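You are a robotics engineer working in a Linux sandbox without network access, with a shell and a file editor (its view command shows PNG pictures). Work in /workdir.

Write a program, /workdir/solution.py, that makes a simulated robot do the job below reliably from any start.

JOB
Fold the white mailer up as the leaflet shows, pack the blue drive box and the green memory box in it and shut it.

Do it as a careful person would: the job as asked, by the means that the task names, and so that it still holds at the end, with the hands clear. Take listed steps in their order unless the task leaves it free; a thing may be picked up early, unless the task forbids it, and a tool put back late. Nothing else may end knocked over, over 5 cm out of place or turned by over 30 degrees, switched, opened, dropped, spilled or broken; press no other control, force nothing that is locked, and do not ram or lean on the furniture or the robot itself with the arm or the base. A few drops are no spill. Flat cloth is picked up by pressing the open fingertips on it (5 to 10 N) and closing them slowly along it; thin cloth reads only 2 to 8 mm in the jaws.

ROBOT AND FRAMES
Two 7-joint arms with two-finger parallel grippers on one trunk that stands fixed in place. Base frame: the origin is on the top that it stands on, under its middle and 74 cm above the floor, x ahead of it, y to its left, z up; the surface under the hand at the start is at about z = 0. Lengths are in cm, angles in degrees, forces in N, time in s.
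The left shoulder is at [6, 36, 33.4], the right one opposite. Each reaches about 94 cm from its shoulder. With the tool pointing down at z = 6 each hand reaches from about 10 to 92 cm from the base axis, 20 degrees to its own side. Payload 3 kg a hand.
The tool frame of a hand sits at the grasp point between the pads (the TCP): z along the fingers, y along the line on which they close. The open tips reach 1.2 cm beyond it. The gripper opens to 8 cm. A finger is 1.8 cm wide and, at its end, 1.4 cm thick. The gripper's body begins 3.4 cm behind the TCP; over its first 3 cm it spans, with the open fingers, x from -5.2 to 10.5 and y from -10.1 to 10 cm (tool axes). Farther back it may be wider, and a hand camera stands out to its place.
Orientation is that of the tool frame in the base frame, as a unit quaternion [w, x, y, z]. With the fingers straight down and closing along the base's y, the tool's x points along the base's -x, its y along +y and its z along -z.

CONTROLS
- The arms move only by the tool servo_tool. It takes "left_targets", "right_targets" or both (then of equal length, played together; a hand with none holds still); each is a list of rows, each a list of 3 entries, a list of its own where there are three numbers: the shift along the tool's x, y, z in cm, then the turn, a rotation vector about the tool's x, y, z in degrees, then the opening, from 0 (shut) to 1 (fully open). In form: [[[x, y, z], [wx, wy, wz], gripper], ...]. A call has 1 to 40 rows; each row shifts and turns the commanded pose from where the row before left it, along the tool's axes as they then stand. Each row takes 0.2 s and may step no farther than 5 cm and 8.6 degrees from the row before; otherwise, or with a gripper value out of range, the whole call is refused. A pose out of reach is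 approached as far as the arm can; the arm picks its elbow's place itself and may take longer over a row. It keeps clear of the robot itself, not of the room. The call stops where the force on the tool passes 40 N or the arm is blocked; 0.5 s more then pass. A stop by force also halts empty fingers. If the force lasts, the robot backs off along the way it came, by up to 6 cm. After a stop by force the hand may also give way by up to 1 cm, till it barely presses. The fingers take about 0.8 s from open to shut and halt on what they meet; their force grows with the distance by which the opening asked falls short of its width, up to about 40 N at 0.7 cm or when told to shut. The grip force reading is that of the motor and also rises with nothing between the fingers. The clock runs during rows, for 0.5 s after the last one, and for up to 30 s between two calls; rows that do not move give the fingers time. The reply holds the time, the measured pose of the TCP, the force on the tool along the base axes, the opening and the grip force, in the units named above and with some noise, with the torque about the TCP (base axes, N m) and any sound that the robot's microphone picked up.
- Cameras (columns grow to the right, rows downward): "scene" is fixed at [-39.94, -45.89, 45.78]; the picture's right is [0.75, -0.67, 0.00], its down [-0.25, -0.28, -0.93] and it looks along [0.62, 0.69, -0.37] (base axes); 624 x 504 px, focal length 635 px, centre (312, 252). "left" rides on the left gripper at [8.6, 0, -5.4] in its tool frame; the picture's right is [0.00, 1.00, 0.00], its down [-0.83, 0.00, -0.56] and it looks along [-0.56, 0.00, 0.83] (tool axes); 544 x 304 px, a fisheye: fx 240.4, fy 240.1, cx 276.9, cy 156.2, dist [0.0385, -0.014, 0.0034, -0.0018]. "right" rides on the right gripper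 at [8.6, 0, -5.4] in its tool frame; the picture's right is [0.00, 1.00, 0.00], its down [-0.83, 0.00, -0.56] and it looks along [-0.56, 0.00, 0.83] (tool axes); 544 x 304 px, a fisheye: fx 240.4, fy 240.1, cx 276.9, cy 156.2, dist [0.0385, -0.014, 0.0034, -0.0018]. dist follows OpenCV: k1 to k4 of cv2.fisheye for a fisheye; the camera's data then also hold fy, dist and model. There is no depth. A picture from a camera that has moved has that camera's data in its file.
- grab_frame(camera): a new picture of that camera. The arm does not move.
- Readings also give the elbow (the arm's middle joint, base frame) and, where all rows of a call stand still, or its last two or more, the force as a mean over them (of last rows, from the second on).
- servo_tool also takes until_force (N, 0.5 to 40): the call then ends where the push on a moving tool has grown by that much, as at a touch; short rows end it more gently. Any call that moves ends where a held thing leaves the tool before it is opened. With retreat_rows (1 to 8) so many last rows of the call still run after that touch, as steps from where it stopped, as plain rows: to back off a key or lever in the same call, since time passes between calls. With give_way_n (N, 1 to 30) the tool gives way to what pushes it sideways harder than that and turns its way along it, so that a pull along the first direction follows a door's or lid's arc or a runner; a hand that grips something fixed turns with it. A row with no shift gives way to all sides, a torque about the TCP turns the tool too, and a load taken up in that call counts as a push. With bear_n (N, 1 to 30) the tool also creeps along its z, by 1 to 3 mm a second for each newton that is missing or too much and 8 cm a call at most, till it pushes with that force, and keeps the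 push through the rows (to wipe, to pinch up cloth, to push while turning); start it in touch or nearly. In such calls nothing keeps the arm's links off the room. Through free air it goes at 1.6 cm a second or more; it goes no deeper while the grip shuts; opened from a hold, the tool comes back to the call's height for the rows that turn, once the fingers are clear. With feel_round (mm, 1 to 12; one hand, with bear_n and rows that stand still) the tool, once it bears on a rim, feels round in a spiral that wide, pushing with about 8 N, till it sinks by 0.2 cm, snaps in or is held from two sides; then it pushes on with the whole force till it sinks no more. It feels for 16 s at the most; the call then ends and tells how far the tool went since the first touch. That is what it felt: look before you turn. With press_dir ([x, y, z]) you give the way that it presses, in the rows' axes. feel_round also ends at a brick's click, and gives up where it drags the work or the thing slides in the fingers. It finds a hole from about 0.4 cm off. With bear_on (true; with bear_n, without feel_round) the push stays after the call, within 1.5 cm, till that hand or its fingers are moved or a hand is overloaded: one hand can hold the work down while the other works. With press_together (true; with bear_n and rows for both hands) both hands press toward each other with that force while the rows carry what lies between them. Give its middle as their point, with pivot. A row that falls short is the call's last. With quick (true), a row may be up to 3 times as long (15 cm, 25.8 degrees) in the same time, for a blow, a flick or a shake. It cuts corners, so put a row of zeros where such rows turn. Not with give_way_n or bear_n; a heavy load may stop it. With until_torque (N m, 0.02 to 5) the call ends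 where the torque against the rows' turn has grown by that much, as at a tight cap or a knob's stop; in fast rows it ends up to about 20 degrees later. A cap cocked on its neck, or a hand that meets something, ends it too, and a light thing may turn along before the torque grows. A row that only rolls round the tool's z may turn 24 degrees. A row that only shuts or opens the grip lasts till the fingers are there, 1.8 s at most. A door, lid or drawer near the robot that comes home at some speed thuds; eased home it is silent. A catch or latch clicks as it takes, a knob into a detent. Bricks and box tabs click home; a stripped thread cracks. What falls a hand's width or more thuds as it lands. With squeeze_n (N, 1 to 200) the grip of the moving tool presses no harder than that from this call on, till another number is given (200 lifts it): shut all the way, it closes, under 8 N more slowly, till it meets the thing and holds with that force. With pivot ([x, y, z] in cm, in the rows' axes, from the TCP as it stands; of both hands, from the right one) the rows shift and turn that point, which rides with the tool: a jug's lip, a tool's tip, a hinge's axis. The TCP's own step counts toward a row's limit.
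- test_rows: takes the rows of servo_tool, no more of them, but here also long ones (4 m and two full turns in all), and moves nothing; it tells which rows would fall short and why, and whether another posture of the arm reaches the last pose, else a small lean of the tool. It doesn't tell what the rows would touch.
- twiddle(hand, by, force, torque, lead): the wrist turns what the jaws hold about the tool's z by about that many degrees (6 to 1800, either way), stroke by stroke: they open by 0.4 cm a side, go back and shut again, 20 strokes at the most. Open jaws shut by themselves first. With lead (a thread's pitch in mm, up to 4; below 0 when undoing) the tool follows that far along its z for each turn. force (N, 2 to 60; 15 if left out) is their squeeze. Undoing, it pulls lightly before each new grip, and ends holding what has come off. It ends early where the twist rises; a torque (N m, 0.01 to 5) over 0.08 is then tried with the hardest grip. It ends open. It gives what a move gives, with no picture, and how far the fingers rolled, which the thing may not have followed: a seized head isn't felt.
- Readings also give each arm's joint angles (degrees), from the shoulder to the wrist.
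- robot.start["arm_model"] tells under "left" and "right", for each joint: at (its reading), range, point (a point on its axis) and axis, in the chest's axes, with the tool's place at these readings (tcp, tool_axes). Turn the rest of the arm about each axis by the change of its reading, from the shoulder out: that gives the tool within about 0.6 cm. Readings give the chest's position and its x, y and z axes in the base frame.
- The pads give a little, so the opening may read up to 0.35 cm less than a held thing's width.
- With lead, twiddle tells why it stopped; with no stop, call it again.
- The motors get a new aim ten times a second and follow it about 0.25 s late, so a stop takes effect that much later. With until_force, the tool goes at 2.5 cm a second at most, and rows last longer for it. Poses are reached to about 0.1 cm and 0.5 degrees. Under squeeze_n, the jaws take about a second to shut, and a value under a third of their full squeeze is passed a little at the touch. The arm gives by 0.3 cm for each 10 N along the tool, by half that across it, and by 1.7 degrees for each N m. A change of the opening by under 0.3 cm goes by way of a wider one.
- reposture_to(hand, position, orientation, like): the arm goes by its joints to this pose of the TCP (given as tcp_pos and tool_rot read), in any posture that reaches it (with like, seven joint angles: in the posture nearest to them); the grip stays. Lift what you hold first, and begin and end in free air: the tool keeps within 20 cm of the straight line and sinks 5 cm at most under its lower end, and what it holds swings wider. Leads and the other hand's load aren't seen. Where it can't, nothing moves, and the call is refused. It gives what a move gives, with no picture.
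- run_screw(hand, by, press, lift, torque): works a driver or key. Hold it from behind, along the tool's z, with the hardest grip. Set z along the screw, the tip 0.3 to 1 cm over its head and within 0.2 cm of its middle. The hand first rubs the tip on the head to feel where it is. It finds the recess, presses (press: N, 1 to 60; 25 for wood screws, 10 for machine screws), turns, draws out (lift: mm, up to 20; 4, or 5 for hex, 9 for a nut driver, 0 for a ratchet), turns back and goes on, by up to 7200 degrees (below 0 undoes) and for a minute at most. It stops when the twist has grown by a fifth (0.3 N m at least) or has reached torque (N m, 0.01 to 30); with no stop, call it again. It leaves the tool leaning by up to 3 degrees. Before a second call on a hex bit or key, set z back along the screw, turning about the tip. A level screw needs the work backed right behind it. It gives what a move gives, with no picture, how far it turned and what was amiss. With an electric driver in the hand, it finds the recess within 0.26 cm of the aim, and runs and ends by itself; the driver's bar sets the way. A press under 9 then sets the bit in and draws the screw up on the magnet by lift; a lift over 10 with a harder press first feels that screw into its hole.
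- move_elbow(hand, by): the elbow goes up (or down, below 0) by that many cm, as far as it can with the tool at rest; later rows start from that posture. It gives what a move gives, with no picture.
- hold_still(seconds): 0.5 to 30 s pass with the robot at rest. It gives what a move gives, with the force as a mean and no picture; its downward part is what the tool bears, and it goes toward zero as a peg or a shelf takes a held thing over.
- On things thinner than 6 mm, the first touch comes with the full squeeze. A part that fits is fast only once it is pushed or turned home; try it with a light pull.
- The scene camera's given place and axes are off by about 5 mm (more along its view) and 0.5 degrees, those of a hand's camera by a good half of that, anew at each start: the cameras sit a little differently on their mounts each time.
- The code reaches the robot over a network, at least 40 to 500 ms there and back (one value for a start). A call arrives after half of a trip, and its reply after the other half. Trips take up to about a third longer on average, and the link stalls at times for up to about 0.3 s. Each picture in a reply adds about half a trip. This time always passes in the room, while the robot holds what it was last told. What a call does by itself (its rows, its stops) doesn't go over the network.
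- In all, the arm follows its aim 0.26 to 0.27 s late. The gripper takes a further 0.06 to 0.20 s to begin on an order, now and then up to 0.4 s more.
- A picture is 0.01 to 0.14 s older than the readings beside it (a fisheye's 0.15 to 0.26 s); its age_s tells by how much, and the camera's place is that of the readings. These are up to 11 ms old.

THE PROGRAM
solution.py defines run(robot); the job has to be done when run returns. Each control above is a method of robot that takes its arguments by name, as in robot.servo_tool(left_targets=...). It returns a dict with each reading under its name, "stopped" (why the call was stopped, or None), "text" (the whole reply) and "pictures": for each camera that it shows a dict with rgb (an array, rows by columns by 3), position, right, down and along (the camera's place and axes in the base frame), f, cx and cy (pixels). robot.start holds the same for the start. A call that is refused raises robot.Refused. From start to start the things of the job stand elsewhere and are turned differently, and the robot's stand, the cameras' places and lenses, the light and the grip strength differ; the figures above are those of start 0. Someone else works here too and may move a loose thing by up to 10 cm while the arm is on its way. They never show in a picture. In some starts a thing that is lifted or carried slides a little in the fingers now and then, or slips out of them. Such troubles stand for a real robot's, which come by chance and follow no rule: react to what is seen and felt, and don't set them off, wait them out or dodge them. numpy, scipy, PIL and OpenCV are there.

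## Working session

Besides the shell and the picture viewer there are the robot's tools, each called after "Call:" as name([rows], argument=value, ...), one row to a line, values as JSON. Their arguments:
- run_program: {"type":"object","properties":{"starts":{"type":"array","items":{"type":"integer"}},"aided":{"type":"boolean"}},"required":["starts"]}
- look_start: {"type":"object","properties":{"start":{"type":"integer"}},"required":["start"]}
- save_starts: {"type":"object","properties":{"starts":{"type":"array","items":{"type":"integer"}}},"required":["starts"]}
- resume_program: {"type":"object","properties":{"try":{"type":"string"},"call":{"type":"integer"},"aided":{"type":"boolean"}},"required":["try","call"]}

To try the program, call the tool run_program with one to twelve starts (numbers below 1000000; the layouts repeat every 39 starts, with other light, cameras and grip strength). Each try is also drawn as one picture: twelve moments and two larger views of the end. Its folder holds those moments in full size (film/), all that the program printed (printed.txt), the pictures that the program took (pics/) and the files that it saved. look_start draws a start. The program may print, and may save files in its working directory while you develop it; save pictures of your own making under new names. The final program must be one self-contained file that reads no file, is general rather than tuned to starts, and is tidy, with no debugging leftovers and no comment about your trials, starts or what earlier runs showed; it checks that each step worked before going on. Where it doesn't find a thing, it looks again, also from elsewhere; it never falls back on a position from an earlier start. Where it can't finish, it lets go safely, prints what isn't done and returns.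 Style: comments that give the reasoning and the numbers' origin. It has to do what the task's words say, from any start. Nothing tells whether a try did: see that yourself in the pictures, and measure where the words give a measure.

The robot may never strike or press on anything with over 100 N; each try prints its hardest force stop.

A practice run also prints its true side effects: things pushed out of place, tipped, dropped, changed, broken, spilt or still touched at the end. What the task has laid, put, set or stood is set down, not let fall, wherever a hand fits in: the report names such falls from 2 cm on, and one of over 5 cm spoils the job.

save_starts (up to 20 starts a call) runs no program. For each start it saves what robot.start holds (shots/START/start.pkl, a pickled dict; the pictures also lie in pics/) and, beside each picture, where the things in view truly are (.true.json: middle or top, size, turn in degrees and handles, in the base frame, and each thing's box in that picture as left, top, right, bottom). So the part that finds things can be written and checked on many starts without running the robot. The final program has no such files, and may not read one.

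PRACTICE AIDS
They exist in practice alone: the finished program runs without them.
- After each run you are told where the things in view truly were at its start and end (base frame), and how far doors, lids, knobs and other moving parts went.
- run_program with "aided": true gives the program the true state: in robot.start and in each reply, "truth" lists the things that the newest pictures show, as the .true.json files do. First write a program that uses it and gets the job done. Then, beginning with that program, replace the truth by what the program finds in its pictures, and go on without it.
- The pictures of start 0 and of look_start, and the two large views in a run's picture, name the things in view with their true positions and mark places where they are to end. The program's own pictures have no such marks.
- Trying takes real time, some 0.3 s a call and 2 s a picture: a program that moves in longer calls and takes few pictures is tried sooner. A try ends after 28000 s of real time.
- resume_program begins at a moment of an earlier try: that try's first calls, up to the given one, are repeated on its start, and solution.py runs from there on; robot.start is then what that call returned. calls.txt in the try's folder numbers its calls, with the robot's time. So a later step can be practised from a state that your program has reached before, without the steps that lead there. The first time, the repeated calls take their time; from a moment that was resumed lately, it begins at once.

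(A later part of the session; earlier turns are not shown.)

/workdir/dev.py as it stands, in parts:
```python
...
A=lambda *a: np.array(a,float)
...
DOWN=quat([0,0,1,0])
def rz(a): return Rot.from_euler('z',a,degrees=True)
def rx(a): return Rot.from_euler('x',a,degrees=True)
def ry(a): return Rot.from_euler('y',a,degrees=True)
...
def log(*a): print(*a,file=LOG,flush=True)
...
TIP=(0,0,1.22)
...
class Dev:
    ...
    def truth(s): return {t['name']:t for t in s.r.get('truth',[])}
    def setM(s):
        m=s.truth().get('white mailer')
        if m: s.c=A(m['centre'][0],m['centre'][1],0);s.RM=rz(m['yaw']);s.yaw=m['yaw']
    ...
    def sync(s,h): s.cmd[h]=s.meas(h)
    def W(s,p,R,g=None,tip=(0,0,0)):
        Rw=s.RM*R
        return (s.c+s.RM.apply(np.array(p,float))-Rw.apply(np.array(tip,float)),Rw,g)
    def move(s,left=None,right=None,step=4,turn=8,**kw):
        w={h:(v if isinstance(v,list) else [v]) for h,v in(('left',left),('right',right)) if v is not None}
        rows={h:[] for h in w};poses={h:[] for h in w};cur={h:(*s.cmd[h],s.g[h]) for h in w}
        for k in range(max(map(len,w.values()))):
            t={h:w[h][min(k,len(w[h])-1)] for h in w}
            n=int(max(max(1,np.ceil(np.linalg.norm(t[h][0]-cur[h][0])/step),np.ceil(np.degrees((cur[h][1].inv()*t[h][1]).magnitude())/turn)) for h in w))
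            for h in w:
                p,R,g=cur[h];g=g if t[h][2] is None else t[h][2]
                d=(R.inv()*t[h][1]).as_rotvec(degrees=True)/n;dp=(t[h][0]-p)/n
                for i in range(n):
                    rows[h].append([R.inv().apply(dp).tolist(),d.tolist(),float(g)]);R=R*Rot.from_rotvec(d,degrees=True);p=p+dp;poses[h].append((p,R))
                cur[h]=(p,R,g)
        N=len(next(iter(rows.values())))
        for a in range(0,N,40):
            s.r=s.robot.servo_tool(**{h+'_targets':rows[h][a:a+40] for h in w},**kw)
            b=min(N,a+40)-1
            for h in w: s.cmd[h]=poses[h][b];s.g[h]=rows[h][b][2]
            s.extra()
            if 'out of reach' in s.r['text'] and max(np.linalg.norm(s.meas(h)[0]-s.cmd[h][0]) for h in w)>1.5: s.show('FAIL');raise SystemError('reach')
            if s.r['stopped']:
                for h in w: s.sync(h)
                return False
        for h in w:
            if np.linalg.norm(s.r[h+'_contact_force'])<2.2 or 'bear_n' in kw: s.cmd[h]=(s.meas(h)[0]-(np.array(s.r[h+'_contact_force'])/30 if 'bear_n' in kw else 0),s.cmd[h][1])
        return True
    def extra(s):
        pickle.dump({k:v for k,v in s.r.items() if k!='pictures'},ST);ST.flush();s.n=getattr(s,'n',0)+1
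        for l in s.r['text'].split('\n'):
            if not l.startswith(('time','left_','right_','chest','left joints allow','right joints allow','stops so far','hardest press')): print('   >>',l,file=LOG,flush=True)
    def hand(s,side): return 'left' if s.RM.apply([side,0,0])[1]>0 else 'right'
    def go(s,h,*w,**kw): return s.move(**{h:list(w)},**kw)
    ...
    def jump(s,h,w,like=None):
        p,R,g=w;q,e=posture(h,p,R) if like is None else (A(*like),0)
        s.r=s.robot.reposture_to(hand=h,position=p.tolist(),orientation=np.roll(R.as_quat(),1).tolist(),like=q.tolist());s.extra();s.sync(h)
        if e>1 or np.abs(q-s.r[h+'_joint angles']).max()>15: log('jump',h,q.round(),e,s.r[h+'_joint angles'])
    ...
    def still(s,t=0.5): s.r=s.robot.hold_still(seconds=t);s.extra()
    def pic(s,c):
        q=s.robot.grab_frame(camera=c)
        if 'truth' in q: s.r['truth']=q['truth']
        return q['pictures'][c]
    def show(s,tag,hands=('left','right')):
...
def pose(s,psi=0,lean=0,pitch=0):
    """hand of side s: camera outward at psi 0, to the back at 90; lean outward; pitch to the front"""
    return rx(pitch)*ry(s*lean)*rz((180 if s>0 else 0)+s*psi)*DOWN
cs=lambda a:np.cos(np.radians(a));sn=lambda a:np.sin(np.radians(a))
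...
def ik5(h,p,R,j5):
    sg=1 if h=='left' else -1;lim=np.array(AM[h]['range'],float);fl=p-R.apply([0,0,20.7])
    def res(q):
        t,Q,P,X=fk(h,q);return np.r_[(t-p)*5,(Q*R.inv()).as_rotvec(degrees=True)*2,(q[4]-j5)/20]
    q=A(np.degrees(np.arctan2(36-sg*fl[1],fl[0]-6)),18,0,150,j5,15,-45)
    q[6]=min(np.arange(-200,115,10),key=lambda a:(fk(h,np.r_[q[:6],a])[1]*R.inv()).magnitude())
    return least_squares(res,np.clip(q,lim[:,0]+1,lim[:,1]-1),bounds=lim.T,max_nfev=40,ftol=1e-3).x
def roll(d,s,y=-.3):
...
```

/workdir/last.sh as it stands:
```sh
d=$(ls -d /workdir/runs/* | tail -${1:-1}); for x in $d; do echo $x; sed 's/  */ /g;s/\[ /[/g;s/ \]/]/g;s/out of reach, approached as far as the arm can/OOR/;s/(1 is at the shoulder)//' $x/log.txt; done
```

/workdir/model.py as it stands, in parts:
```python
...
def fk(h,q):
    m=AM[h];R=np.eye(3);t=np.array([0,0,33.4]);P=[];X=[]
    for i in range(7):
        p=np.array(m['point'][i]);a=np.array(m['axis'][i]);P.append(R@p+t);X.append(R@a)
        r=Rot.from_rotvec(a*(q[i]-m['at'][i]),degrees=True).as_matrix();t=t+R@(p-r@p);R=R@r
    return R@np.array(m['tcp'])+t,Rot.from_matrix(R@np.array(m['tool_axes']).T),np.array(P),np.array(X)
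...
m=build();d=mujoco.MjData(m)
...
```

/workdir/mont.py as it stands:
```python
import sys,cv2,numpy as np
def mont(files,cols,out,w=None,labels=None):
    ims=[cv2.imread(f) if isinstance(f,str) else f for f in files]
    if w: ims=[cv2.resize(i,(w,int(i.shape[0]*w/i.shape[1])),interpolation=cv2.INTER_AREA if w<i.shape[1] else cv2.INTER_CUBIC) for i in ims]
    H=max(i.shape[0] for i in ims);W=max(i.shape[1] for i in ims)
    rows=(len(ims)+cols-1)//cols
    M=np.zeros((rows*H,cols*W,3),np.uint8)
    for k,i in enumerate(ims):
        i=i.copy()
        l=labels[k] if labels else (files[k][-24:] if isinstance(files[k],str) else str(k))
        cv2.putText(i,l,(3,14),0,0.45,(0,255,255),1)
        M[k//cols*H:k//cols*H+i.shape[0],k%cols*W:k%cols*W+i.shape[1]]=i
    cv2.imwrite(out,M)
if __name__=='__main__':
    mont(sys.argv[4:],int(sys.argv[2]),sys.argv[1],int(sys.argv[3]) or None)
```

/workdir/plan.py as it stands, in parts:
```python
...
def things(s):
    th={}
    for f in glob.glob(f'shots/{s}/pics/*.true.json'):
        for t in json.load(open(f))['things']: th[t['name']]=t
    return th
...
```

Call:
resume_program(try="058_start10", call=188, aided=true)

```text
start 10: the program ran to its end; ended at 366 s after 7 calls; force stops 0; side effects: none; picture: runs/059_start10/film.png
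truly, at the start (base frame, cm): white mailer middle [21.1, -2.2, 0.2], turned 90.0 degrees; blue drive box middle [30.6, -29.8, 0.8], turned -65.0 degrees; white mailer inside top [20.7, -2.2, 0.3], turned 90.0 degrees; green memory box middle [29.6, 29.7, 0.8], turned 146.0 degrees
truly, at the end (base frame, cm): white mailer middle [32.7, -1.2, 0.2], turned 92.0 degrees; blue drive box middle [30.6, -29.8, 0.8], turned -65.0 degrees; white mailer inside top [32.3, -1.2, 0.3], turned 92.0 degrees; green memory box middle [29.6, 29.7, 0.8], turned 146.0 degrees; white mailer left wall top middle [33.0, -9.8, 6.1], turned to 81.2 degrees (shut 90.0, open 0.0); white mailer left lid wing middle [26.4, -11.3, 11.3], turned to 0.1 degrees (shut 90.0, open 0.0); white mailer left inner wall middle [33.0, -9.4, 3.3], turned to 98.0 degrees (shut 90.0, open 0.0); white mailer left outer wall middle [33.0, -10.1, 3.1], turned to 89.5 degrees (shut 90.0, open 0.0); white mailer right wall top middle [32.4, 7.3, 6.1], turned to 88.6 degrees (shut 90.0, open 0.0); white mailer left front ear middle [36.4, -9.6, 3.2], turned to 89.4 degrees (shut 90.0, open 0.0); white mailer right front ear middle [35.8, 7.4, 3.2], turned to 89.4 degrees (shut 90.0, open 0.0); white mailer left back ear middle [29.7, -9.9, 3.2], turned to 89.4 degrees (shut 90.0, open 0.0); white mailer right inner wall middle [32.4, 6.9, 3.2], turned to 90.7 degrees (shut 90.0, open 0.0); white mailer right outer wall middle [32.4, 7.6, 3.1], turned to 89.5 degrees (shut 90.0, open 0.0); white mailer front wall middle [38.4, -1.0, 3.1], turned to 83.6 degrees (shut 90.0, open 0.0); white mailer lid middle [26.0, -1.5, 11.2], turned to -0.6 degrees (shut 90.0, open 0.0)
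truly, parts that move: white mailer right wall top turns from 90 (shut) to 0 (open) degrees: 88.6 at the start, 88.6 to 88.6 on the way, 88.6 at the end; white mailer left back ear turns from 90 (shut) to 0 (open) degrees: 78.4 at the start, 78.4 to 93.4 on the way, 89.4 at the end; white mailer left front ear turns from 90 (shut) to 0 (open) degrees: 80.1 at the start, 80 to 93.3 on the way, 89.4 at the end; white mailer right inner wall turns from 90 (shut) to 0 (open) degrees: 90.7 at the start, 90.7 to 90.7 on the way, 90.7 at the end; white mailer right outer wall turns from 90 (shut) to 0 (open) degrees: 89.5 at the start, 89.5 to 89.5 on the way, 89.5 at the end; white mailer right front ear turns from 90 (shut) to 0 (open) degrees: 89.5 at the start, 89.4 to 89.5 on the way, 89.4 at the end; white mailer left lid wing turns from 90 (shut) to 0 (open) degrees: 0.1 at the start, 0.1 to 0.1 on the way, 0.1 at the end; white mailer right lid wing turns from 90 (shut) to 0 (open) degrees: 0.1 at the start, 0.1 to 0.1 on the way, 0.1 at the end
```

```bash
cd /workdir && sh last.sh | sed 's/ r[bfiot]e*=[0-9]*//g'; tail -1 runs/059*/calls.txt
```

```text
/workdir/runs/059_start10
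1 shut r:[-8.5 -0.2 3.4] F[0.3 -0.3 0.4] w1.48 |M[0. 0. 0.2] 0 0 B=84 F=84 lbe=90 lfe=90 li=109 lo=90 lt=70
2 press r:[-8.5 -0.2 3.4] F[-0.3 4.6 9.6] w0.92 |M[0.1 -0. 0.2] 0 0 B=84 F=84 lbe=90 lfe=90 li=110 lo=90 lt=70
 >> heard: click, click
3 press r:[-8.4 -0.3 3.2] F[-1.5 3. 19.6] w0.91 |M[0.1 -0. 0.2] 0 0 B=84 F=84 lbe=90 lfe=90 li=100 lo=90 lt=80
4 press r:[-8.4 -0.3 3.] F[0.2 4.2 22.9] w0.91 |M[0.1 -0. 0.2] 0 0 B=84 F=84 lbe=90 lfe=90 li=100 lo=90 lt=80
5 end l:[6.8 -6.5 11.4] F[-0.2 0.1 -0.1] w4.0 r:[-8.8 -0.4 11.4] F[0.2 -0.4 -0.6] w4.02 |M[0.1 -0. 0.2] 0 0 F=84 lbe=89 lfe=89 li=98 lo=90 lt=81
195 366.3 s servo_tool
```

```bash
cd /workdir
cat >> dev.py <<'E'
def grip(d,h,x,R):
    P=lambda z,g:d.W([x,-5.4-z*.1,z],rx(6)*R,g,TIP)
    d.jump(h,d.W([x,-7,13],rx(6)*R,.4,TIP));d.go(h,P(9,.4),P(8,.4));d.go(h,P(4.2,.4),step=1.5);d.go(h,P(4.2,0),P(4.2,0))
def ungrip(d,h):
    p,R=d.cmd[h];d.go(h,(p,R,.4),(p,R,.4),(p-R.apply([0,0,8]),R,.4))
def carry(d,h,c,yaw):
    p,R=d.cmd[h];I=d.RM.inv();pm,Rm=I.apply(p-d.c),I*R;c0,y0=d.c,d.yaw;w=[]
    for t in np.linspace(0,1,7):
        Q=rz(y0+((yaw-y0+180)%360-180)*t);w.append((c0+(A(*c,0)-c0)*t+Q.apply(pm)+[0,0,.6],Q*Rm,0))
    d.go(h,*w,turn=6,step=2);d.go(h,(w[-1][0]-[0,0,.6],w[-1][1],0),step=.2)
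def pack(d,name,psi,pitch,at):
    t=d.truth()[name];c=A(*t['centre']);h='left' if c[1]>0 else 'right';sg=1 if h=='left' else -1
    R=rz(t['yaw'])*DOWN
    if R.apply([1,0,0])[1]*sg<0: R=rz(180)*R
    G=lambda z,g:(A(c[0],c[1],z+1.22),R,g)
    d.jump(h,G(8,1));d.go(h,G(8,1),G(3,1));d.go(h,G(.85,1),step=.5);d.go(h,G(.85,0),G(.85,0));d.show('got',h);d.go(h,G(8,0))
    s=1 if h==d.hand(1) else -1;R=pose(s,psi,0,pitch);up=-R.apply([0,0,1]);at=A(*at)
    d.go(h,d.W([10*s,-4,13],R,0,TIP),d.W(at+up*7,R,0,TIP));d.go(h,d.W(at+up*1.5,R,0,TIP),step=1);d.go(h,d.W(at,R,0,TIP),step=.3);d.show('at',h)
    g=(d.r[h+'_grip_width']+.7)/8;d.go(h,d.W(at,R,g,TIP),d.W(at,R,g,TIP));d.go(h,d.W(at+up*8,R,g,TIP),step=1);d.pic(h);d.show('out',h)
    t=d.truth()[name];log(d.RM.inv().apply(A(*t['centre'])-d.c),t['yaw']-d.yaw,t['tilt'])
    d.go(h,d.W([14*s,-4,13],R,1,TIP))
E
cat > solution.py <<'E'
import sys; sys.path.insert(0,'/workdir')
from dev import *
def run(robot):
    d=Dev(robot);W=d.W
    def park(h): sg=1 if h=='left' else -1;d.jump(h,(A(34,30*sg,22),rz(-90*sg)*DOWN,1))
    d.pic('right');d.setM();h='right';d.go(h,W([-9,-7,13],pose(-1,-90),.4,TIP));park('left')
    for R,c,yaw in((pose(-1),(30,2),0),(pose(1),(27,0),-90)):
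        grip(d,h,2.5,R);carry(d,h,c,yaw);ungrip(d,h);d.pic(h);d.setM();d.show('carried',h);log(d.c,d.yaw)
    park('right');d.pic('scene')
    pack(d,'green memory box',-90,0,(0,.35,1.7));park('left');d.setM()
    pack(d,'blue drive box',0,27,(0,0,3.9))
E
```

```text
(no output)
```

Call:
resume_program(try="059_start10", call=195, aided=true)

```text
start 10: the program crashed; ended at 405 s after 22 calls; force stops 0; side effects: none; picture: runs/060_start10/film.png
truly, at the start (base frame, cm): white mailer middle [21.1, -2.2, 0.2], turned 90.0 degrees; blue drive box middle [30.6, -29.8, 0.8], turned -65.0 degrees; white mailer inside top [20.7, -2.2, 0.3], turned 90.0 degrees; green memory box middle [29.6, 29.7, 0.8], turned 146.0 degrees
truly, at the end (base frame, cm): white mailer middle [27.0, 0.0, 0.2], turned -90.0 degrees; blue drive box middle [30.6, -29.8, 0.8], turned -65.0 degrees; white mailer inside top [27.4, 0.0, 0.3], turned -90.0 degrees; green memory box middle [29.6, 29.7, 0.8], turned 146.0 degrees; white mailer right lid wing middle [33.7, -9.9, 11.3], turned to 0.1 degrees (shut 90.0, open 0.0); white mailer left lid wing middle [33.7, 9.8, 11.3], turned to 0.1 degrees (shut 90.0, open 0.0); white mailer right wall top middle [27.0, -8.6, 6.1], turned to 88.5 degrees (shut 90.0, open 0.0); white mailer left wall top middle [27.0, 8.5, 6.1], turned to 81.2 degrees (shut 90.0, open 0.0); white mailer left back ear middle [30.3, 8.5, 3.2], turned to 89.4 degrees (shut 90.0, open 0.0); white mailer right outer wall middle [27.0, -8.9, 3.1], turned to 89.5 degrees (shut 90.0, open 0.0); white mailer left inner wall middle [27.0, 8.1, 3.3], turned to 98.0 degrees (shut 90.0, open 0.0); white mailer tuck flap middle [34.6,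 0.0, 19.0], turned to -0.1 degrees (shut 90.0, open 0.0); white mailer right front ear middle [23.7, -8.6, 3.2], turned to 89.4 degrees (shut 90.0, open 0.0); white mailer left front ear middle [23.6, 8.5, 3.2], turned to 89.4 degrees (shut 90.0, open 0.0); white mailer lid middle [33.7, 0.0, 11.2], turned to -0.5 degrees (shut 90.0, open 0.0); white mailer back wall middle [32.7, 0.0, 3.1], turned to 83.6 degrees (shut 90.0, open 0.0)
truly, parts that move: white mailer left wall top turns from 90 (shut) to 0 (open) degrees: 69.6 at the start, 69.6 to 81.2 on the way, 81.2 at the end; white mailer left lid wing turns from 90 (shut) to 0 (open) degrees: 0.1 at the start, 0.1 to 0.1 on the way, 0.1 at the end; white mailer left inner wall turns from 90 (shut) to 0 (open) degrees: 108.8 at the start, 98 to 110.4 on the way, 98 at the end; white mailer left outer wall turns from 90 (shut) to 0 (open) degrees: 89.8 at the start, 89.5 to 90 on the way, 89.5 at the end; white mailer left front ear turns from 90 (shut) to 0 (open) degrees: 89.5 at the start, 89.4 to 89.5 on the way, 89.4 at the end; white mailer left back ear turns from 90 (shut) to 0 (open) degrees: 89.5 at the start, 89.4 to 89.5 on the way, 89.4 at the end; white mailer right wall top turns from 90 (shut) to 0 (open) degrees: 88.6 at the start, 88.5 to 88.6 on the way, 88.5 at the end; white mailer right front ear turns from 90 (shut) to 0 (open) degrees: 89.4 at the start, 89.4 to 89.4 on the way, 89.4 at the end
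Traceback (most recent call last):
  File "solution.py", line 10, in run
    pack(d,'green memory box',-90,0,(0,.35,1.7));park('left');d.setM()
    ~~~~^^^^^^^^^^^^^^^^^^^^^^^^^^^^^^^^^^^^^^^^
  File "/workdir/dev.py", line 191, in pack
    d.jump(h,G(8,1));d.go(h,G(8,1),G(3,1));d.go(h,G(.85,1),step=.5);d.go(h,G(.85,0),G(.85,0));d.show('got',h);d.go(h,G(8,0))
    ~~~~~~^^^^^^^^^^
  File "/workdir/dev.py", line 78, in jump
    s.r=s.robot.reposture_to(hand=h,position=p.tolist(),orientation=np.roll(R.as_quat(),1).tolist(),like=q.tolist());s.extra();s.sync(h)
        ~~~~~~~~~~~~~~~~~~~~^^^^^^^^^^^^^^^^^^^^^^^^^^^^^^^^^^^^^^^^^^^^^^^^^^^^^^^^^^^^^^^^^^^^^^^^^^^^^^^^^^^^^^^^
Refused: it found no way there; nothing moved
```

```bash
cd /workdir && sh last.sh | sed 's/ [rl][bfio]e*=[0-9]*//g'; tail -1 runs/060*/calls.txt
```

```text
/workdir/runs/060_start10
8 carried r:[2.6 -6.7 13.5] F[0. -0.3 0.6] w3.16 |M[0. 0. 0.2] 0 0 F=84 lt=81 rt=88
[30. 2. 0.] 0.0
15 carried r:[2.4 -6.9 13.4] F[0.4 -0.2 -0.6] w3.17 |M[0. 0. 0.2] 0 0 B=84 F=84 lt=81 rt=88
[27.1 0. 0.] -90.0
216 405.1 s grab_frame
```

```bash
cd /workdir; python - <<'E'
from plan import *
o=[]
for s in range(39):
    th=things(s);m=th.get('white mailer');l=f"{s} {'A' if m['yaw']<0 else 'B'}({m['centre'][0]:.0f},{m['centre'][1]:.0f},{m['yaw']:.0f})"
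    for n in('blue drive box','green memory box'):
        t=th.get(n)
        if t:
            c=t['centre'];l+=f" {n[0]}({c[0]:.0f},{c[1]:.0f})d{np.hypot(c[0]-6,abs(c[1])-36):.0f}"
        else: l+=f" {n[0]}?"
    t=th.get('mailer leaflet')
    if t and m['yaw']<0: l+=f" L({t['centre'][0]:.0f},{t['centre'][1]:.0f},{t['yaw']:.0f})"
    for n,t in th.items():
        if not n.startswith(('white mailer','blue drive','green memory','mailer leaf')): l+=f" {n[:9]}({t['centre'][0]:.0f},{t['centre'][1]:.0f})"
    print(l)
E
```

```text
0 A(14,19,-109) b(24,50)d23 g(26,-17)d27 L(51,16,-82) insulatin(66,-21)
1 B(28,-1,86) b(25,-34)d19 g(12,20)d17
2 A(8,17,-52) b(24,48)d22 g(16,-12)d27 L(46,26,-76) insulatin(61,-16) mug(58,-30)
3 A(14,-19,-68) b(16,11)d27 g(23,-54)d25 L(56,-14,-97)
4 A(8,-16,-90) b(23,15)d27 g(25,-38)d19 L(52,-8,-91)
5 A(14,-14,-97) b? g(28,-47)d25 L(51,-22,-93)
6 B(19,2,76) b(26,-24)d23 g(25,31)d20
7 B(24,0,78) b(32,-32)d26 g(26,37)d20
8 A(9,-18,-74) b(20,11)d29 g(34,-42)d29 L(49,-5,-70) mug(63,-65) insulatin(66,-51)
9 B(26,-4,88) b(28,-34)d23 g(29,29)d24
10 B(21,-2,90) b(31,-30)d25 g(30,30)d24
11 B(25,-1,86) b(25,-34)d19 g(7,20)d16
12 B(21,-7,72) b(27,-36)d21 g(10,19)d17
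13 B(19,13,102) b(16,-20)d19 g(20,55)d23
14 B(30,-16,73) b(25,-46)d21 g(19,12)d27
15 B(21,-6,71) b(27,-28)d23 g(20,22)d20
16 B(24,13,97) b(3,-15)d22 g(26,48)d23
17 B(22,-21,51) b(22,-58)d27 g(9,20)d17
18 A(13,-19,-69) b(31,15)d33 g(14,-59)d25 L(52,-18,-92)
19 A(13,-8,-89) b(36,22)d33 g(34,-28)d29 L(56,13,-85) mug(63,-45) insulatin(66,-31)
20 A(14,-15,-116) b(4,16)d20 g(25,-46)d22 L(56,-6,-77)
21 B(25,1,67) b(28,-34)d22 g(19,28)d16
22 A(13,11,-82) b(25,36)d19 g(4,-16)d20 L(53,15,-72) insulatin(66,-21)
23 A(13,10,-86) b(28,36)d22 g(14,-19)d19 L(51,18,-97) insulatin(66,-21)
24 B(22,1,120) b(22,-27)d19 g(27,45)d23
25 B(18,0,106) b(20,-30)d15 g?
26 A(4,-19,-77) b(12,18)d19 g(22,-36)d16 L(51,-18,-81) mug(58,-60) insulatin(61,-46)
27 A(12,-19,-108) b(14,16)d21 g(24,-55)d26 L(51,-12,-75)
28 B(28,5,53) b(23,-33)d18 g(29,30)d24
29 A(10,-16,-79) b(17,19)d20 g(23,-54)d25 L(58,-11,-81)
30 B(27,14,89) b? g(33,43)d28
31 B(26,-1,92) b(26,-40)d20 g(12,20)d17
32 B(20,4,102) b(15,-24)d15 g(0,22)d15
33 B(20,22,70) b(15,-12)d25 g(24,51)d24
34 B(34,15,94) b(20,-19)d22 g(31,44)d26
35 A(10,-18,-77) b(22,12)d29 g(27,-42)d22 L(53,-14,-104)
36 B(23,-11,78) b(28,-40)d23 g(19,21)d20
37 B(21,6,111) b(28,-34)d23 g(28,27)d24
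38 A(13,15,-78) b(32,49)d29 g(12,-18)d19 L(50,17,-88) insulatin(66,-21)
```

```bash
cd /workdir && cat > solution.py <<'E'
import sys; sys.path.insert(0,'/workdir')
from dev import *
def run(robot):
    d=Dev(robot)
    for h,sg in(('left',1),('right',-1)):
      for x,y,a in((29.6,29.7,56),(22,36,90),(12,20,0),(0,22,30),(24,55,120),(15,24,140)):
        out=f'{h} {x} {y}:'
        for mode in(0,1):
            d.jump(h,(A(38,30*sg,22),rz(-90*sg)*DOWN,1))
            p=A(x,y*sg,9);R=rz(a*sg)*DOWN;kw={}
            if mode:
                C=[]
                for j5 in(-150,150):
                    q=ik5(h,p,R,j5);t,Q,_,_=fk(h,q);C.append((np.linalg.norm(t-p)+np.degrees((Q*R.inv()).magnitude())+abs(q[4]-j5)/50,q.tolist()))
                kw=dict(like=min(C)[1]);out+=f' like {np.round(kw["like"])}'
            try:
                t0=d.r['time'];d.r=robot.reposture_to(hand=h,position=p.tolist(),orientation=np.roll(R.as_quat(),1).tolist(),**kw);d.extra();d.sync(h);out+=f' -> {np.round(d.r[h+"_joint angles"])} {d.r["time"]-t0:.0f}s'
                r=robot.test_rows(**{h+'_targets':[[[0,0,7],[0,0,0],1]]});out+=' '+('ok' if 'short' not in r['text'] else r['text'][:120])
            except robot.Refused as e: out+=' REFUSED'
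        log(out)
E
```

```text
(no output)
```

Call:
resume_program(try="013_start10", call=15, aided=true)

```text
start 10: the program ran to its end; ended at 110 s after 56 calls; force stops 0; side effects: none; picture: runs/061_start10/film.png
truly, at the start (base frame, cm): white mailer middle [21.1, -2.2, 0.2], turned 90.0 degrees; blue drive box middle [30.6, -29.8, 0.8], turned -65.0 degrees; white mailer inside top [20.7, -2.2, 0.3], turned 90.0 degrees; green memory box middle [29.6, 29.7, 0.8], turned 146.0 degrees
truly, at the end (base frame, cm): white mailer middle [32.5, -1.1, 0.2], turned 92.0 degrees; blue drive box middle [30.6, -29.8, 0.8], turned -65.0 degrees; white mailer inside top [32.1, -1.1, 0.3], turned 92.0 degrees; green memory box middle [29.6, 29.7, 0.8], turned 146.0 degrees; white mailer left inner wall middle [33.2, -19.4, 0.2], turned to -0.0 degrees (shut 90.0, open 0.0); white mailer right inner wall middle [31.8, 17.2, 0.2], turned to 0.0 degrees (shut 90.0, open 0.0); white mailer left wall top middle [33.1, -16.2, 0.2], turned to -0.0 degrees (shut 90.0, open 0.0); white mailer right wall top middle [31.9, 14.0, 0.2], turned to 0.0 degrees (shut 90.0, open 0.0); white mailer left outer wall middle [33.0, -12.9, 0.2], turned to 0.0 degrees (shut 90.0, open 0.0); white mailer left front ear middle [41.2, -11.6, 0.2], turned to 0.0 degrees (shut 90.0, open 0.0); white mailer right front ear middle [40.3, 10.1, 0.2], turned to 0.0 degrees (shut 90.0, open 0.0); white mailer right outer wall middle [32.0, 10.7, 0.2], turned to 0.0 degrees (shut 90.0, open 0.0); white mailer left back ear middle [24.7, -12.3, 0.2], turned to 0.1 degrees (shut 90.0, open 0.0); white mailer right back ear middle [23.9, 9.4, 0.2], turned to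 0.0 degrees (shut 90.0, open 0.0); white mailer left lid wing middle [16.3, -11.6, 0.2], turned to 0.0 degrees (shut 90.0, open 0.0); white mailer front wall middle [40.8, -0.8, 0.2], turned to 0.1 degrees (shut 90.0, open 0.0)
truly, parts that move: white mailer right outer wall turns from 90 (shut) to 0 (open) degrees: 0 at the start, 0 to 0 on the way, 0 at the end; white mailer right wall top turns from 90 (shut) to 0 (open) degrees: 0 at the start, 0 to 0 on the way, 0 at the end; white mailer right back ear turns from 90 (shut) to 0 (open) degrees: 0 at the start, 0 to 0 on the way, 0 at the end; white mailer right inner wall turns from 90 (shut) to 0 (open) degrees: 0 at the start, 0 to 0 on the way, 0 at the end; white mailer left inner wall turns from 90 (shut) to 0 (open) degrees: -0 at the start, -0 to -0 on the way, -0 at the end; white mailer right front ear turns from 90 (shut) to 0 (open) degrees: 0 at the start, 0 to 0 on the way, 0 at the end; white mailer back wall turns from 90 (shut) to 0 (open) degrees: 0 at the start, 0 to 0 on the way, 0 at the end; white mailer left wall top turns from 90 (shut) to 0 (open) degrees: -0 at the start, -0 to -0 on the way, -0 at the end
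```

```bash
cd /workdir && sh last.sh
```

```text
/workdir/runs/061_start10
left 29.6 29.7: -> [74. 18. -72. 158. -132. -24. -167.] 3s ok like [60. 12. -54. 155. -150. -20. -146.] -> [61. 13. -56. 155. -148. -21. -148.] 4s ok
left 22 36: REFUSED like [-96. 8. 110. 170. 150. -14. -47.] REFUSED
left 12 20: REFUSED like [-17. 8. 99. 168. 150. -15. -69.] REFUSED
left 0 22: REFUSED like [10. 8. 117. 171. 150. -14. 7.] REFUSED
left 24 55: -> [3. 16. -60. 153. -141. -23. -152.] 4s ok like [-87. 14. 49. 151. 150. -22. -71.] -> [-87. 15. 49. 151. 149. -22. -70.] 5s ok
left 15 24: REFUSED like [-52. 8. 120. 172. 150. -14. 57.] REFUSED
right 29.6 29.7: -> [74. 18. -72. 158. -133. -23. -166.] 4s ok like [-30. 12. 54. 155. 150. -20. -72.] -> [-33. 13. 58. 155. 147. -21. -68.] 5s ok
right 22 36: REFUSED like [-96. 8. 110. 170. 150. -14. -47.] REFUSED
right 12 20: REFUSED like [156. 8. -99. 168. -150. -15. -152.] REFUSED
right 0 22: REFUSED like [10. 8. 117. 171. 150. -14. 7.] REFUSED
right 24 55: -> [2. 16. -59. 153. -141. -23. -153.] 4s ok like [-87. 14. 49. 151. 150. -22. -71.] -> [-89. 14. 51. 152. 149. -22. -70.] 5s ok
right 15 24: REFUSED like [158. 8. -120. 172. -150. -14. -31.] REFUSED
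```

```bash
cd /workdir
cat >> dev.py <<'E'
def relocate(d,name):
    t=d.truth()[name];c=A(*t['centre'][:2],0);h='left' if c[1]>0 else 'right';sg=1 if h=='left' else -1;S=A(6,36*sg,33.4)
    a=t['yaw']+(180 if rz(t['yaw']).apply([1,0,0])@(c-S)<0 else 0)
    for T in range(0,46,5):
        R=rz(a)*ry(T)*DOWN
        if np.linalg.norm(c+[0,0,6]-R.apply([0,0,21.9])-S)>30: break
    log(a,T);G=lambda z,g:(c+[0,0,z+.89*sn(T)]-R.apply(TIP),R,g)
    d.jump(h,G(7,1),ik5(h,*G(7,1)[:2],0));d.go(h,G(6,1),G(3,1));d.go(h,G(.3,1),step=.5);d.go(h,G(.3,0),G(.3,0));d.go(h,G(4,0));d.show('got',h)
    c=A(34.5,38*sg,0);R=ry(T)*DOWN;d.go(h,G(4,0),G(2,0));d.go(h,G(.35,0),step=.4);d.go(h,G(.35,1),G(.35,1),G(6,1));d.go(h,(A(38,36*sg,14),DOWN,1));d.pic(h)
E
cat > solution.py <<'E'
import sys; sys.path.insert(0,'/workdir')
from dev import *
def run(robot):
    d=Dev(robot);W=d.W
    def park(h): sg=1 if h=='left' else -1;d.jump(h,(A(38,30*sg,22),rz(-90*sg)*DOWN,1))
    d.pic('scene');d.setM()
    relocate(d,'green memory box');pack(d,'green memory box',-90,0,(0,.35,1.7));park('left');d.setM()
    relocate(d,'blue drive box');pack(d,'blue drive box',0,27,(0,0,3.9))
E
python - <<'E'
s=open('/workdir/dev.py').read()
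s=s.replace("d.go(h,d.W([10*s,-4,13],R,0,TIP),d.W(at+up*7,R,0,TIP))","d.go(h,d.W([24*s,7,13],pose(s,psi),0,TIP),d.W([19*s,0,13],pose(s,psi,-10),0,TIP),d.W([10*s,-4,13],pose(s,psi,-10,pitch/2),0,TIP),d.W(at+up*7,R,0,TIP))")
s=s.replace("d.go(h,d.W([14*s,-4,13],R,1,TIP))","d.go(h,d.W([10*s,-4,13],pose(s,psi,-10,pitch/2),0,TIP),d.W([19*s,0,13],pose(s,psi,-10),0,TIP),d.W([25*s,7,16],pose(s,psi),0,TIP))")
open('/workdir/dev.py','w').write(s)
E
```

```text
(no output)
```

Call:
resume_program(try="060_start10", call=216, aided=true)

```text
start 10: the program crashed; ended at 421 s after 12 calls; force stops 0; side effects: none; picture: runs/062_start10/film.png
truly, at the start (base frame, cm): white mailer middle [21.1, -2.2, 0.2], turned 90.0 degrees; blue drive box middle [30.6, -29.8, 0.8], turned -65.0 degrees; white mailer inside top [20.7, -2.2, 0.3], turned 90.0 degrees; green memory box middle [29.6, 29.7, 0.8], turned 146.0 degrees
truly, at the end (base frame, cm): white mailer middle [27.0, 0.0, 0.2], turned -90.0 degrees; blue drive box middle [30.6, -29.8, 0.8], turned -65.0 degrees; white mailer inside top [27.4, 0.0, 0.3], turned -90.0 degrees; green memory box middle [34.6, 37.9, 0.8], turned 180.0 degrees; white mailer right lid wing middle [33.7, -9.9, 11.3], turned to 0.1 degrees (shut 90.0, open 0.0); white mailer left lid wing middle [33.7, 9.8, 11.3], turned to 0.1 degrees (shut 90.0, open 0.0); white mailer right wall top middle [27.0, -8.6, 6.1], turned to 88.5 degrees (shut 90.0, open 0.0); white mailer right outer wall middle [27.0, -8.9, 3.1], turned to 89.5 degrees (shut 90.0, open 0.0); white mailer tuck flap middle [34.6, 0.0, 19.0], turned to -0.1 degrees (shut 90.0, open 0.0); white mailer left back ear middle [30.3, 8.5, 3.2],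 turned to 89.4 degrees (shut 90.0, open 0.0); white mailer left wall top middle [27.0, 8.5, 6.1], turned to 81.2 degrees (shut 90.0, open 0.0); white mailer left outer wall middle [27.0, 8.8, 3.1], turned to 89.5 degrees (shut 90.0, open 0.0); white mailer lid middle [33.7, 0.0, 11.2], turned to -0.5 degrees (shut 90.0, open 0.0); white mailer left inner wall middle [27.0, 8.1, 3.3], turned to 98.0 degrees (shut 90.0, open 0.0); white mailer back wall middle [32.7, 0.0, 3.1], turned to 83.6 degrees (shut 90.0, open 0.0); white mailer front wall middle [21.3, 0.0, 3.1], turned to 83.6 degrees (shut 90.0, open 0.0)
truly, parts that move: white mailer left wall top turns from 90 (shut) to 0 (open) degrees: 81.2 at the start, 81.2 to 81.2 on the way, 81.2 at the end; white mailer left lid wing turns from 90 (shut) to 0 (open) degrees: 0.1 at the start, 0.1 to 0.1 on the way, 0.1 at the end; white mailer left inner wall turns from 90 (shut) to 0 (open) degrees: 98 at the start, 98 to 98 on the way, 98 at the end; white mailer left outer wall turns from 90 (shut) to 0 (open) degrees: 89.5 at the start, 89.5 to 89.5 on the way, 89.5 at the end; white mailer right wall top turns from 90 (shut) to 0 (open) degrees: 88.6 at the start, 88.5 to 88.6 on the way, 88.5 at the end; white mailer left front ear turns from 90 (shut) to 0 (open) degrees: 89.4 at the start, 89.4 to 89.4 on the way, 89.4 at the end; white mailer right front ear turns from 90 (shut) to 0 (open) degrees: 89.4 at the start, 89.4 to 89.4 on the way, 89.4 at the end; white mailer right inner wall turns from 90 (shut) to 0 (open) degrees: 90.7 at the start, 90.7 to 90.8 on the way, 90.8 at the end
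Traceback (most recent call last):
  File "solution.py", line 7, in run
    relocate(d,'green memory box');pack(d,'green memory box',-90,0,(0,.35,1.7));park('left');d.setM()
                                   ~~~~^^^^^^^^^^^^^^^^^^^^^^^^^^^^^^^^^^^^^^^^
  File "/workdir/dev.py", line 191, in pack
    d.jump(h,G(8,1));d.go(h,G(8,1),G(3,1));d.go(h,G(.85,1),step=.5);d.go(h,G(.85,0),G(.85,0));d.show('got',h);d.go(h,G(8,0))
    ~~~~~~^^^^^^^^^^
  File "/workdir/dev.py", line 78, in jump
    s.r=s.robot.reposture_to(hand=h,position=p.tolist(),orientation=np.roll(R.as_quat(),1).tolist(),like=q.tolist());s.extra();s.sync(h)
        ~~~~~~~~~~~~~~~~~~~~^^^^^^^^^^^^^^^^^^^^^^^^^^^^^^^^^^^^^^^^^^^^^^^^^^^^^^^^^^^^^^^^^^^^^^^^^^^^^^^^^^^^^^^^
Refused: it found no way there; nothing moved
```

```bash
cd /workdir && sh last.sh | sed 's/ [rl][bfiot]e*=[0-9]*//g'; tail -1 runs/062*/calls.txt
```

```text
/workdir/runs/062_start10
326.0 15
4 got l:[-29.4 2.9 5.5] F[0.8 0.1 -1.3] w4.44 |M[0. 0. 0.2] 0 0 B=84
227 420.8 s grab_frame
```

```bash
cd /workdir; python - <<'E'
s=open('/workdir/dev.py').read()
s=s.replace("d.jump(h,G(8,1));d.go(h,G(8,1),G(3,1));","H=(A(c[0]+4,c[1],10),R,None);d.go(h,H,G(3,1));").replace("d.go(h,G(8,0))","d.go(h,G(3,0),H)")
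s=s.replace("if R.apply([1,0,0])[1]*sg<0: R=rz(180)*R\n    G=lambda z,g:(A(c[0]","if R.apply([1,0,0])[0]>0: R=rz(180)*R\n    G=lambda z,g:(A(c[0]")
s=s.replace("d.go(h,d.W([24*s,7,13],pose(s,psi),0,TIP)","d.go(h,d.W([30*s,11,13],pose(s),0,TIP),d.W([24*s,9,13],pose(s,psi),0,TIP)").replace("d.W([25*s,7,16],pose(s,psi),0,TIP)","d.W([25*s,10,16],pose(s,psi),0,TIP)").replace("d.W([19*s,0,13],pose(s,psi,-10)","d.W([19*s,1,13],pose(s,psi,-15)").replace("d.W([10*s,-4,13],pose(s,psi,-10,pitch/2)","d.W([9*s,-3,13],pose(s,psi,-12,pitch/2)")
open('/workdir/dev.py','w').write(s)
E
sed -i "s/    relocate(d,'green memory box');/    /" solution.py
```

```text
(no output)
```

Call:
resume_program(try="062_start10", call=227, aided=true)

```text
start 10: the program crashed; ended at 475 s after 28 calls; force stops 0; side effects: drive box is still touched; picture: runs/063_start10/film.png
truly, at the start (base frame, cm): white mailer middle [21.1, -2.2, 0.2], turned 90.0 degrees; blue drive box middle [30.6, -29.8, 0.8], turned -65.0 degrees; white mailer inside top [20.7, -2.2, 0.3], turned 90.0 degrees; green memory box middle [29.6, 29.7, 0.8], turned 146.0 degrees
truly, at the end (base frame, cm): white mailer middle [27.0, 0.0, 0.2], turned -90.0 degrees; blue drive box middle [26.6, -15.1, 12.9], turned 88.0 degrees; white mailer inside top [27.4, 0.0, 0.3], turned -90.0 degrees; green memory box middle [27.4, 0.0, 1.1], turned -180.0 degrees; white mailer right lid wing middle [33.7, -9.9, 11.3], turned to 0.1 degrees (shut 90.0, open 0.0); white mailer right wall top middle [27.0, -8.6, 6.1], turned to 88.5 degrees (shut 90.0, open 0.0); white mailer right outer wall middle [27.0, -8.9, 3.1], turned to 89.5 degrees (shut 90.0, open 0.0); white mailer right inner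 wall middle [27.0, -8.2, 3.2], turned to 90.8 degrees (shut 90.0, open 0.0); white mailer right front ear middle [23.7, -8.5, 3.2], turned to 89.4 degrees (shut 90.0, open 0.0); white mailer right back ear middle [30.4, -8.5, 3.2], turned to 89.4 degrees (shut 90.0, open 0.0); white mailer lid middle [33.7, 0.0, 11.2], turned to -0.5 degrees (shut 90.0, open 0.0); white mailer tuck flap middle [34.6, 0.0, 19.0], turned to -0.1 degrees (shut 90.0, open 0.0); white mailer front wall middle [21.3, 0.0, 3.1], turned to 83.6 degrees (shut 90.0, open 0.0); white mailer back wall middle [32.7, 0.0, 3.1], turned to 83.6 degrees (shut 90.0, open 0.0); white mailer left lid wing middle [33.6, 9.8, 11.3], turned to 0.1 degrees (shut 90.0, open 0.0); white mailer left wall top middle [27.0, 8.5, 6.1], turned to 81.2 degrees (shut 90.0, open 0.0)
truly, parts that move: white mailer right lid wing turns from 90 (shut) to 0 (open) degrees: 0.1 at the start, 0.1 to 0.1 on the way, 0.1 at the end; white mailer left lid wing turns from 90 (shut) to 0 (open) degrees: 0.1 at the start, 0.1 to 0.1 on the way, 0.1 at the end; white mailer right wall top turns from 90 (shut) to 0 (open) degrees: 88.5 at the start, 88.5 to 88.5 on the way, 88.5 at the end; white mailer left wall top turns from 90 (shut) to 0 (open) degrees: 81.2 at the start, 81.2 to 81.2 on the way, 81.2 at the end; white mailer right back ear turns from 90 (shut) to 0 (open) degrees: 89.4 at the start, 89.4 to 89.4 on the way, 89.4 at the end; white mailer left back ear turns from 90 (shut) to 0 (open) degrees: 89.4 at the start, 89.4 to 89.4 on the way, 89.4 at the end; white mailer right outer wall turns from 90 (shut) to 0 (open) degrees: 89.5 at the start, 89.5 to 89.5 on the way, 89.5 at the end; white mailer left outer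 wall turns from 90 (shut) to 0 (open) degrees: 89.5 at the start, 89.5 to 89.5 on the way, 89.5 at the end
Traceback (most recent call last):
  File "solution.py", line 8, in run
    relocate(d,'blue drive box');pack(d,'blue drive box',0,27,(0,0,3.9))
                                 ~~~~^^^^^^^^^^^^^^^^^^^^^^^^^^^^^^^^^^^
  File "/workdir/dev.py", line 193, in pack
    d.go(h,d.W([30*s,11,13],pose(s),0,TIP),d.W([24*s,9,13],pose(s,psi),0,TIP),d.W([19*s,1,13],pose(s,psi,-15),0,TIP),d.W([9*s,-3,13],pose(s,psi,-12,pitch/2),0,TIP),d.W(at+up*7,R,0,TIP));d.go(h,d.W(at+up*1.5,R,0,TIP),step=1);d.go(h,d.W(at,R,0,TIP),step=.3);d.show('at',h)
    ~~~~^^^^^^^^^^^^^^^^^^^^^^^^^^^^^^^^^^^^^^^^^^^^^^^^^^^^^^^^^^^^^^^^^^^^^^^^^^^^^^^^^^^^^^^^^^^^^^^^^^^^^^^^^^^^^^^^^^^^^^^^^^^^^^^^^^^^^^^^^^^^^^^^^^^^^^^^^^^^^^^^^^^^^^^^^^^^^^^^^
  File "/workdir/dev.py", line 73, in go
    def go(s,h,*w,**kw): return s.move(**{h:list(w)},**kw)
                                ~~~~~~^^^^^^^^^^^^^^^^^^^^
  File "/workdir/dev.py", line 61, in move
    if 'out of reach' in s.r['text'] and max(np.linalg.norm(s.meas(h)[0]-s.cmd[h][0]) for h in w)>1.5: s.show('FAIL');raise SystemError('reach')
                                                                                                                      ^^^^^^^^^^^^^^^^^^^^^^^^^^
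SystemError: reach
```

```bash
cd /workdir && sh last.sh | sed 's/ [rl][bfiot]e*=[0-9]*//g'; tail -1 runs/063*/calls.txt
```

```text
/workdir/runs/063_start10
2 got l:[-37.8 7.6 2.1] F[-0.3 -0.1 0.] w4.36 |M[0. 0. 0.2] 0 0 B=84 F=84
6 at l:[0.1 0.4 2.9] F[0.7 0.1 -0.6] w4.36 |M[0. 0. 0.2] 0 0 B=84 F=84
8 out l:[-0.2 0.2 10.8] F[-1.3 0.2 0.1] w5.08 |M[0. 0. 0.2] 0 0 B=84 F=84
[0. 0.4 1.1] -90.0 0
-65.0 30
15 got r:[30.5 3.9 5.6] F[0.8 -0. -0.7] w4.3 |M[0. 0. 0.2] 0 0 B=84
22 got r:[38.2 7.4 2.1] F[0.4 -0.3 0.7] w4.31 |M[0. 0. 0.2] 0 0
 >> right hand OOR: row 19 (row 19: joint 1, 2 at its end ; short by 3.5 cm and 5.0 degrees)
 >> the right upper arm leant on something, up to 5 N
24 FAIL l:[-30. 11. 22.] F[-0.9 -0.5 0.7] w0.0 r:[14.8 -0.5 14.2] F[0.3 -0. -0.1] w4.31 |M[0. 0. 0.2] 0 0 B=84 F=84
255 475.4 s servo_tool
```

```bash
cd /workdir
cat >> dev.py <<'E'
def nat(d,h,w,j5=0): d.jump(h,w,ik5(h,w[0],w[1],j5))
def wing(d,s,top,dwell):
    h=d.hand(s);B=84
    def P(a,r=3.9,dz=0):
        b=min(a,100);R=rx(B-90)*rz(-s*b)*pose(s,0,14+.2*max(0,b))
        p=A(s*(7.7+r*cs(a)),-r*sn(a),10.9+dz)
        return d.W(A(0,5.4,.15)+rx(B-90).apply(p),R,0,(0,(1.34+.15)*np.sign(R.inv().apply([-s*sn(b),-cs(b),0])[1]),1.22))
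    nat(d,h,P(-12,6,9));d.go(h,P(-12,6,9),P(-12,4.5,0),step=2);d.pic(h);d.show('behind',h)
    for A_ in((0,20,40,60),(75,90),(top,)):
        d.go(h,*[P(a) for a in (A_ if len(A_)>1 else np.linspace(90,top,4))],step=.8,turn=5);d.show(A_[-1],h)
    d.still(dwell);d.go(h,*[P(a) for a in np.linspace(top,.6*top-20,4)],step=.8,turn=5);d.go(h,P(.6*top-20,7,6));d.show('rest',h)
E
cat > solution.py <<'E'
import sys; sys.path.insert(0,'/workdir')
from dev import *
def run(robot):
    d=Dev(robot);W=d.W;h='right';d.g[h]=0
    def park(h): sg=1 if h=='left' else -1;nat(d,h,(A(38,25*sg,26),rz(-90*sg)*DOWN,1))
    d.pic('scene');d.setM();park(h)
    R=pose(1,0,0,27);up=-R.apply([0,0,1]);at=A(0,0,3.9)
    nat(d,h,W([0,-4,25],pose(1),0,TIP));d.go(h,W([0,-5,14],pose(1,0,0,10),0,TIP),W(at+up*6,R,0,TIP))
    d.go(h,W(at+up*1.5,R,0,TIP),step=1);d.go(h,W(at,R,0,TIP),step=.3);d.show('at',h)
    g=(d.r[h+'_grip_width']+.7)/8;d.go(h,W(at,R,g,TIP),W(at,R,g,TIP));d.go(h,W(at+up*6,R,g,TIP),step=1);d.pic(h);d.show('out',h)
    for n in('blue drive box','green memory box'):
        t=d.truth().get(n)
        if t: log(d.RM.inv().apply(A(*t['centre'])-d.c),t['yaw']-d.yaw,t['tilt'])
    d.go(h,W([0,-5,14],pose(1,0,0,10),0,TIP),W([0,-4,25],pose(1),0,TIP));park(h)
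    nat(d,'left',W([-3,-5,25],pose(-1),0,TIP));grip(d,'left',-4,pose(-1))
    wing(d,1,152,5)
E
```

```text
(no output)
```

Call:
resume_program(try="063_start10", call=254, aided=true)

```text
start 10: the program crashed; ended at 470 s after 2 calls; force stops 0; side effects: drive box is still touched; picture: runs/064_start10/film.png
truly, at the start (base frame, cm): white mailer middle [21.1, -2.2, 0.2], turned 90.0 degrees; blue drive box middle [30.6, -29.8, 0.8], turned -65.0 degrees; white mailer inside top [20.7, -2.2, 0.3], turned 90.0 degrees; green memory box middle [29.6, 29.7, 0.8], turned 146.0 degrees
truly, at the end (base frame, cm): white mailer middle [27.0, 0.0, 0.2], turned -90.0 degrees; blue drive box middle [38.5, -37.9, 8.7], turned 0.0 degrees; white mailer inside top [27.4, 0.0, 0.3], turned -90.0 degrees; green memory box middle [27.4, 0.0, 1.1], turned -180.0 degrees; white mailer left lid wing middle [33.6, 9.8, 11.3], turned to 0.1 degrees (shut 90.0, open 0.0); white mailer right lid wing middle [33.7, -9.9, 11.3], turned to 0.1 degrees (shut 90.0, open 0.0); white mailer left wall top middle [27.0, 8.5, 6.1], turned to 81.2 degrees (shut 90.0, open 0.0); white mailer left back ear middle [30.3, 8.5, 3.2], turned to 89.4 degrees (shut 90.0, open 0.0); white mailer tuck flap middle [34.6, 0.0, 19.0], turned to -0.1 degrees (shut 90.0, open 0.0); white mailer left outer wall middle [27.0, 8.8, 3.1], turned to 89.5 degrees (shut 90.0, open 0.0); white mailer left inner wall middle [27.0, 8.1, 3.3], turned to 98.0 degrees (shut 90.0, open 0.0); white mailer right wall top middle [27.0, -8.6, 6.1], turned to 88.5 degrees (shut 90.0, open 0.0); white mailer right outer wall middle [27.0, -8.9, 3.1], turned to 89.5 degrees (shut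 90.0, open 0.0); white mailer lid middle [33.7, 0.0, 11.2], turned to -0.5 degrees (shut 90.0, open 0.0); white mailer back wall middle [32.7, 0.0, 3.1], turned to 83.6 degrees (shut 90.0, open 0.0); white mailer front wall middle [21.3, 0.0, 3.1], turned to 83.6 degrees (shut 90.0, open 0.0)
truly, parts that move: white mailer right lid wing turns from 90 (shut) to 0 (open) degrees: 0.1 at the start, 0.1 to 0.1 on the way, 0.1 at the end; white mailer left lid wing turns from 90 (shut) to 0 (open) degrees: 0.1 at the start, 0.1 to 0.1 on the way, 0.1 at the end; white mailer right wall top turns from 90 (shut) to 0 (open) degrees: 88.5 at the start, 88.5 to 88.5 on the way, 88.5 at the end; white mailer right outer wall turns from 90 (shut) to 0 (open) degrees: 89.5 at the start, 89.5 to 89.5 on the way, 89.5 at the end; white mailer tuck flap turns from 90 (shut) to 0 (open) degrees: -0.1 at the start, -0.1 to -0.1 on the way, -0.1 at the end; white mailer left back ear turns from 90 (shut) to 0 (open) degrees: 89.4 at the start, 89.4 to 89.4 on the way, 89.4 at the end; white mailer left wall top turns from 90 (shut) to 0 (open) degrees: 81.2 at the start, 81.2 to 81.2 on the way, 81.2 at the end; white mailer left outer wall turns from 90 (shut) to 0 (open) degrees: 89.5 at the start, 89.5 to 89.5 on the way, 89.5 at the end
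Traceback (most recent call last):
  File "solution.py", line 6, in run
    d.pic('scene');d.setM();park(h)
                            ~~~~^^^
  File "solution.py", line 5, in park
    def park(h): sg=1 if h=='left' else -1;nat(d,h,(A(38,25*sg,26),rz(-90*sg)*DOWN,1))
                                           ~~~^^^^^^^^^^^^^^^^^^^^^^^^^^^^^^^^^^^^^^^^
  File "/workdir/dev.py", line 206, in nat
    def nat(d,h,w,j5=0): d.jump(h,w,ik5(h,w[0],w[1],j5))
                         ~~~~~~^^^^^^^^^^^^^^^^^^^^^^^^^
  File "/workdir/dev.py", line 78, in jump
    s.r=s.robot.reposture_to(hand=h,position=p.tolist(),orientation=np.roll(R.as_quat(),1).tolist(),like=q.tolist());s.extra();s.sync(h)
        ~~~~~~~~~~~~~~~~~~~~^^^^^^^^^^^^^^^^^^^^^^^^^^^^^^^^^^^^^^^^^^^^^^^^^^^^^^^^^^^^^^^^^^^^^^^^^^^^^^^^^^^^^^^^
Refused: it found no way there; nothing moved
```

```bash
cd /workdir && sh last.sh | sed 's/ [rl][bfiot]e*=[0-9]*//g'; tail -1 runs/064*/calls.txt
```

```text
/workdir/runs/064_start10
255 470.3 s grab_frame
```

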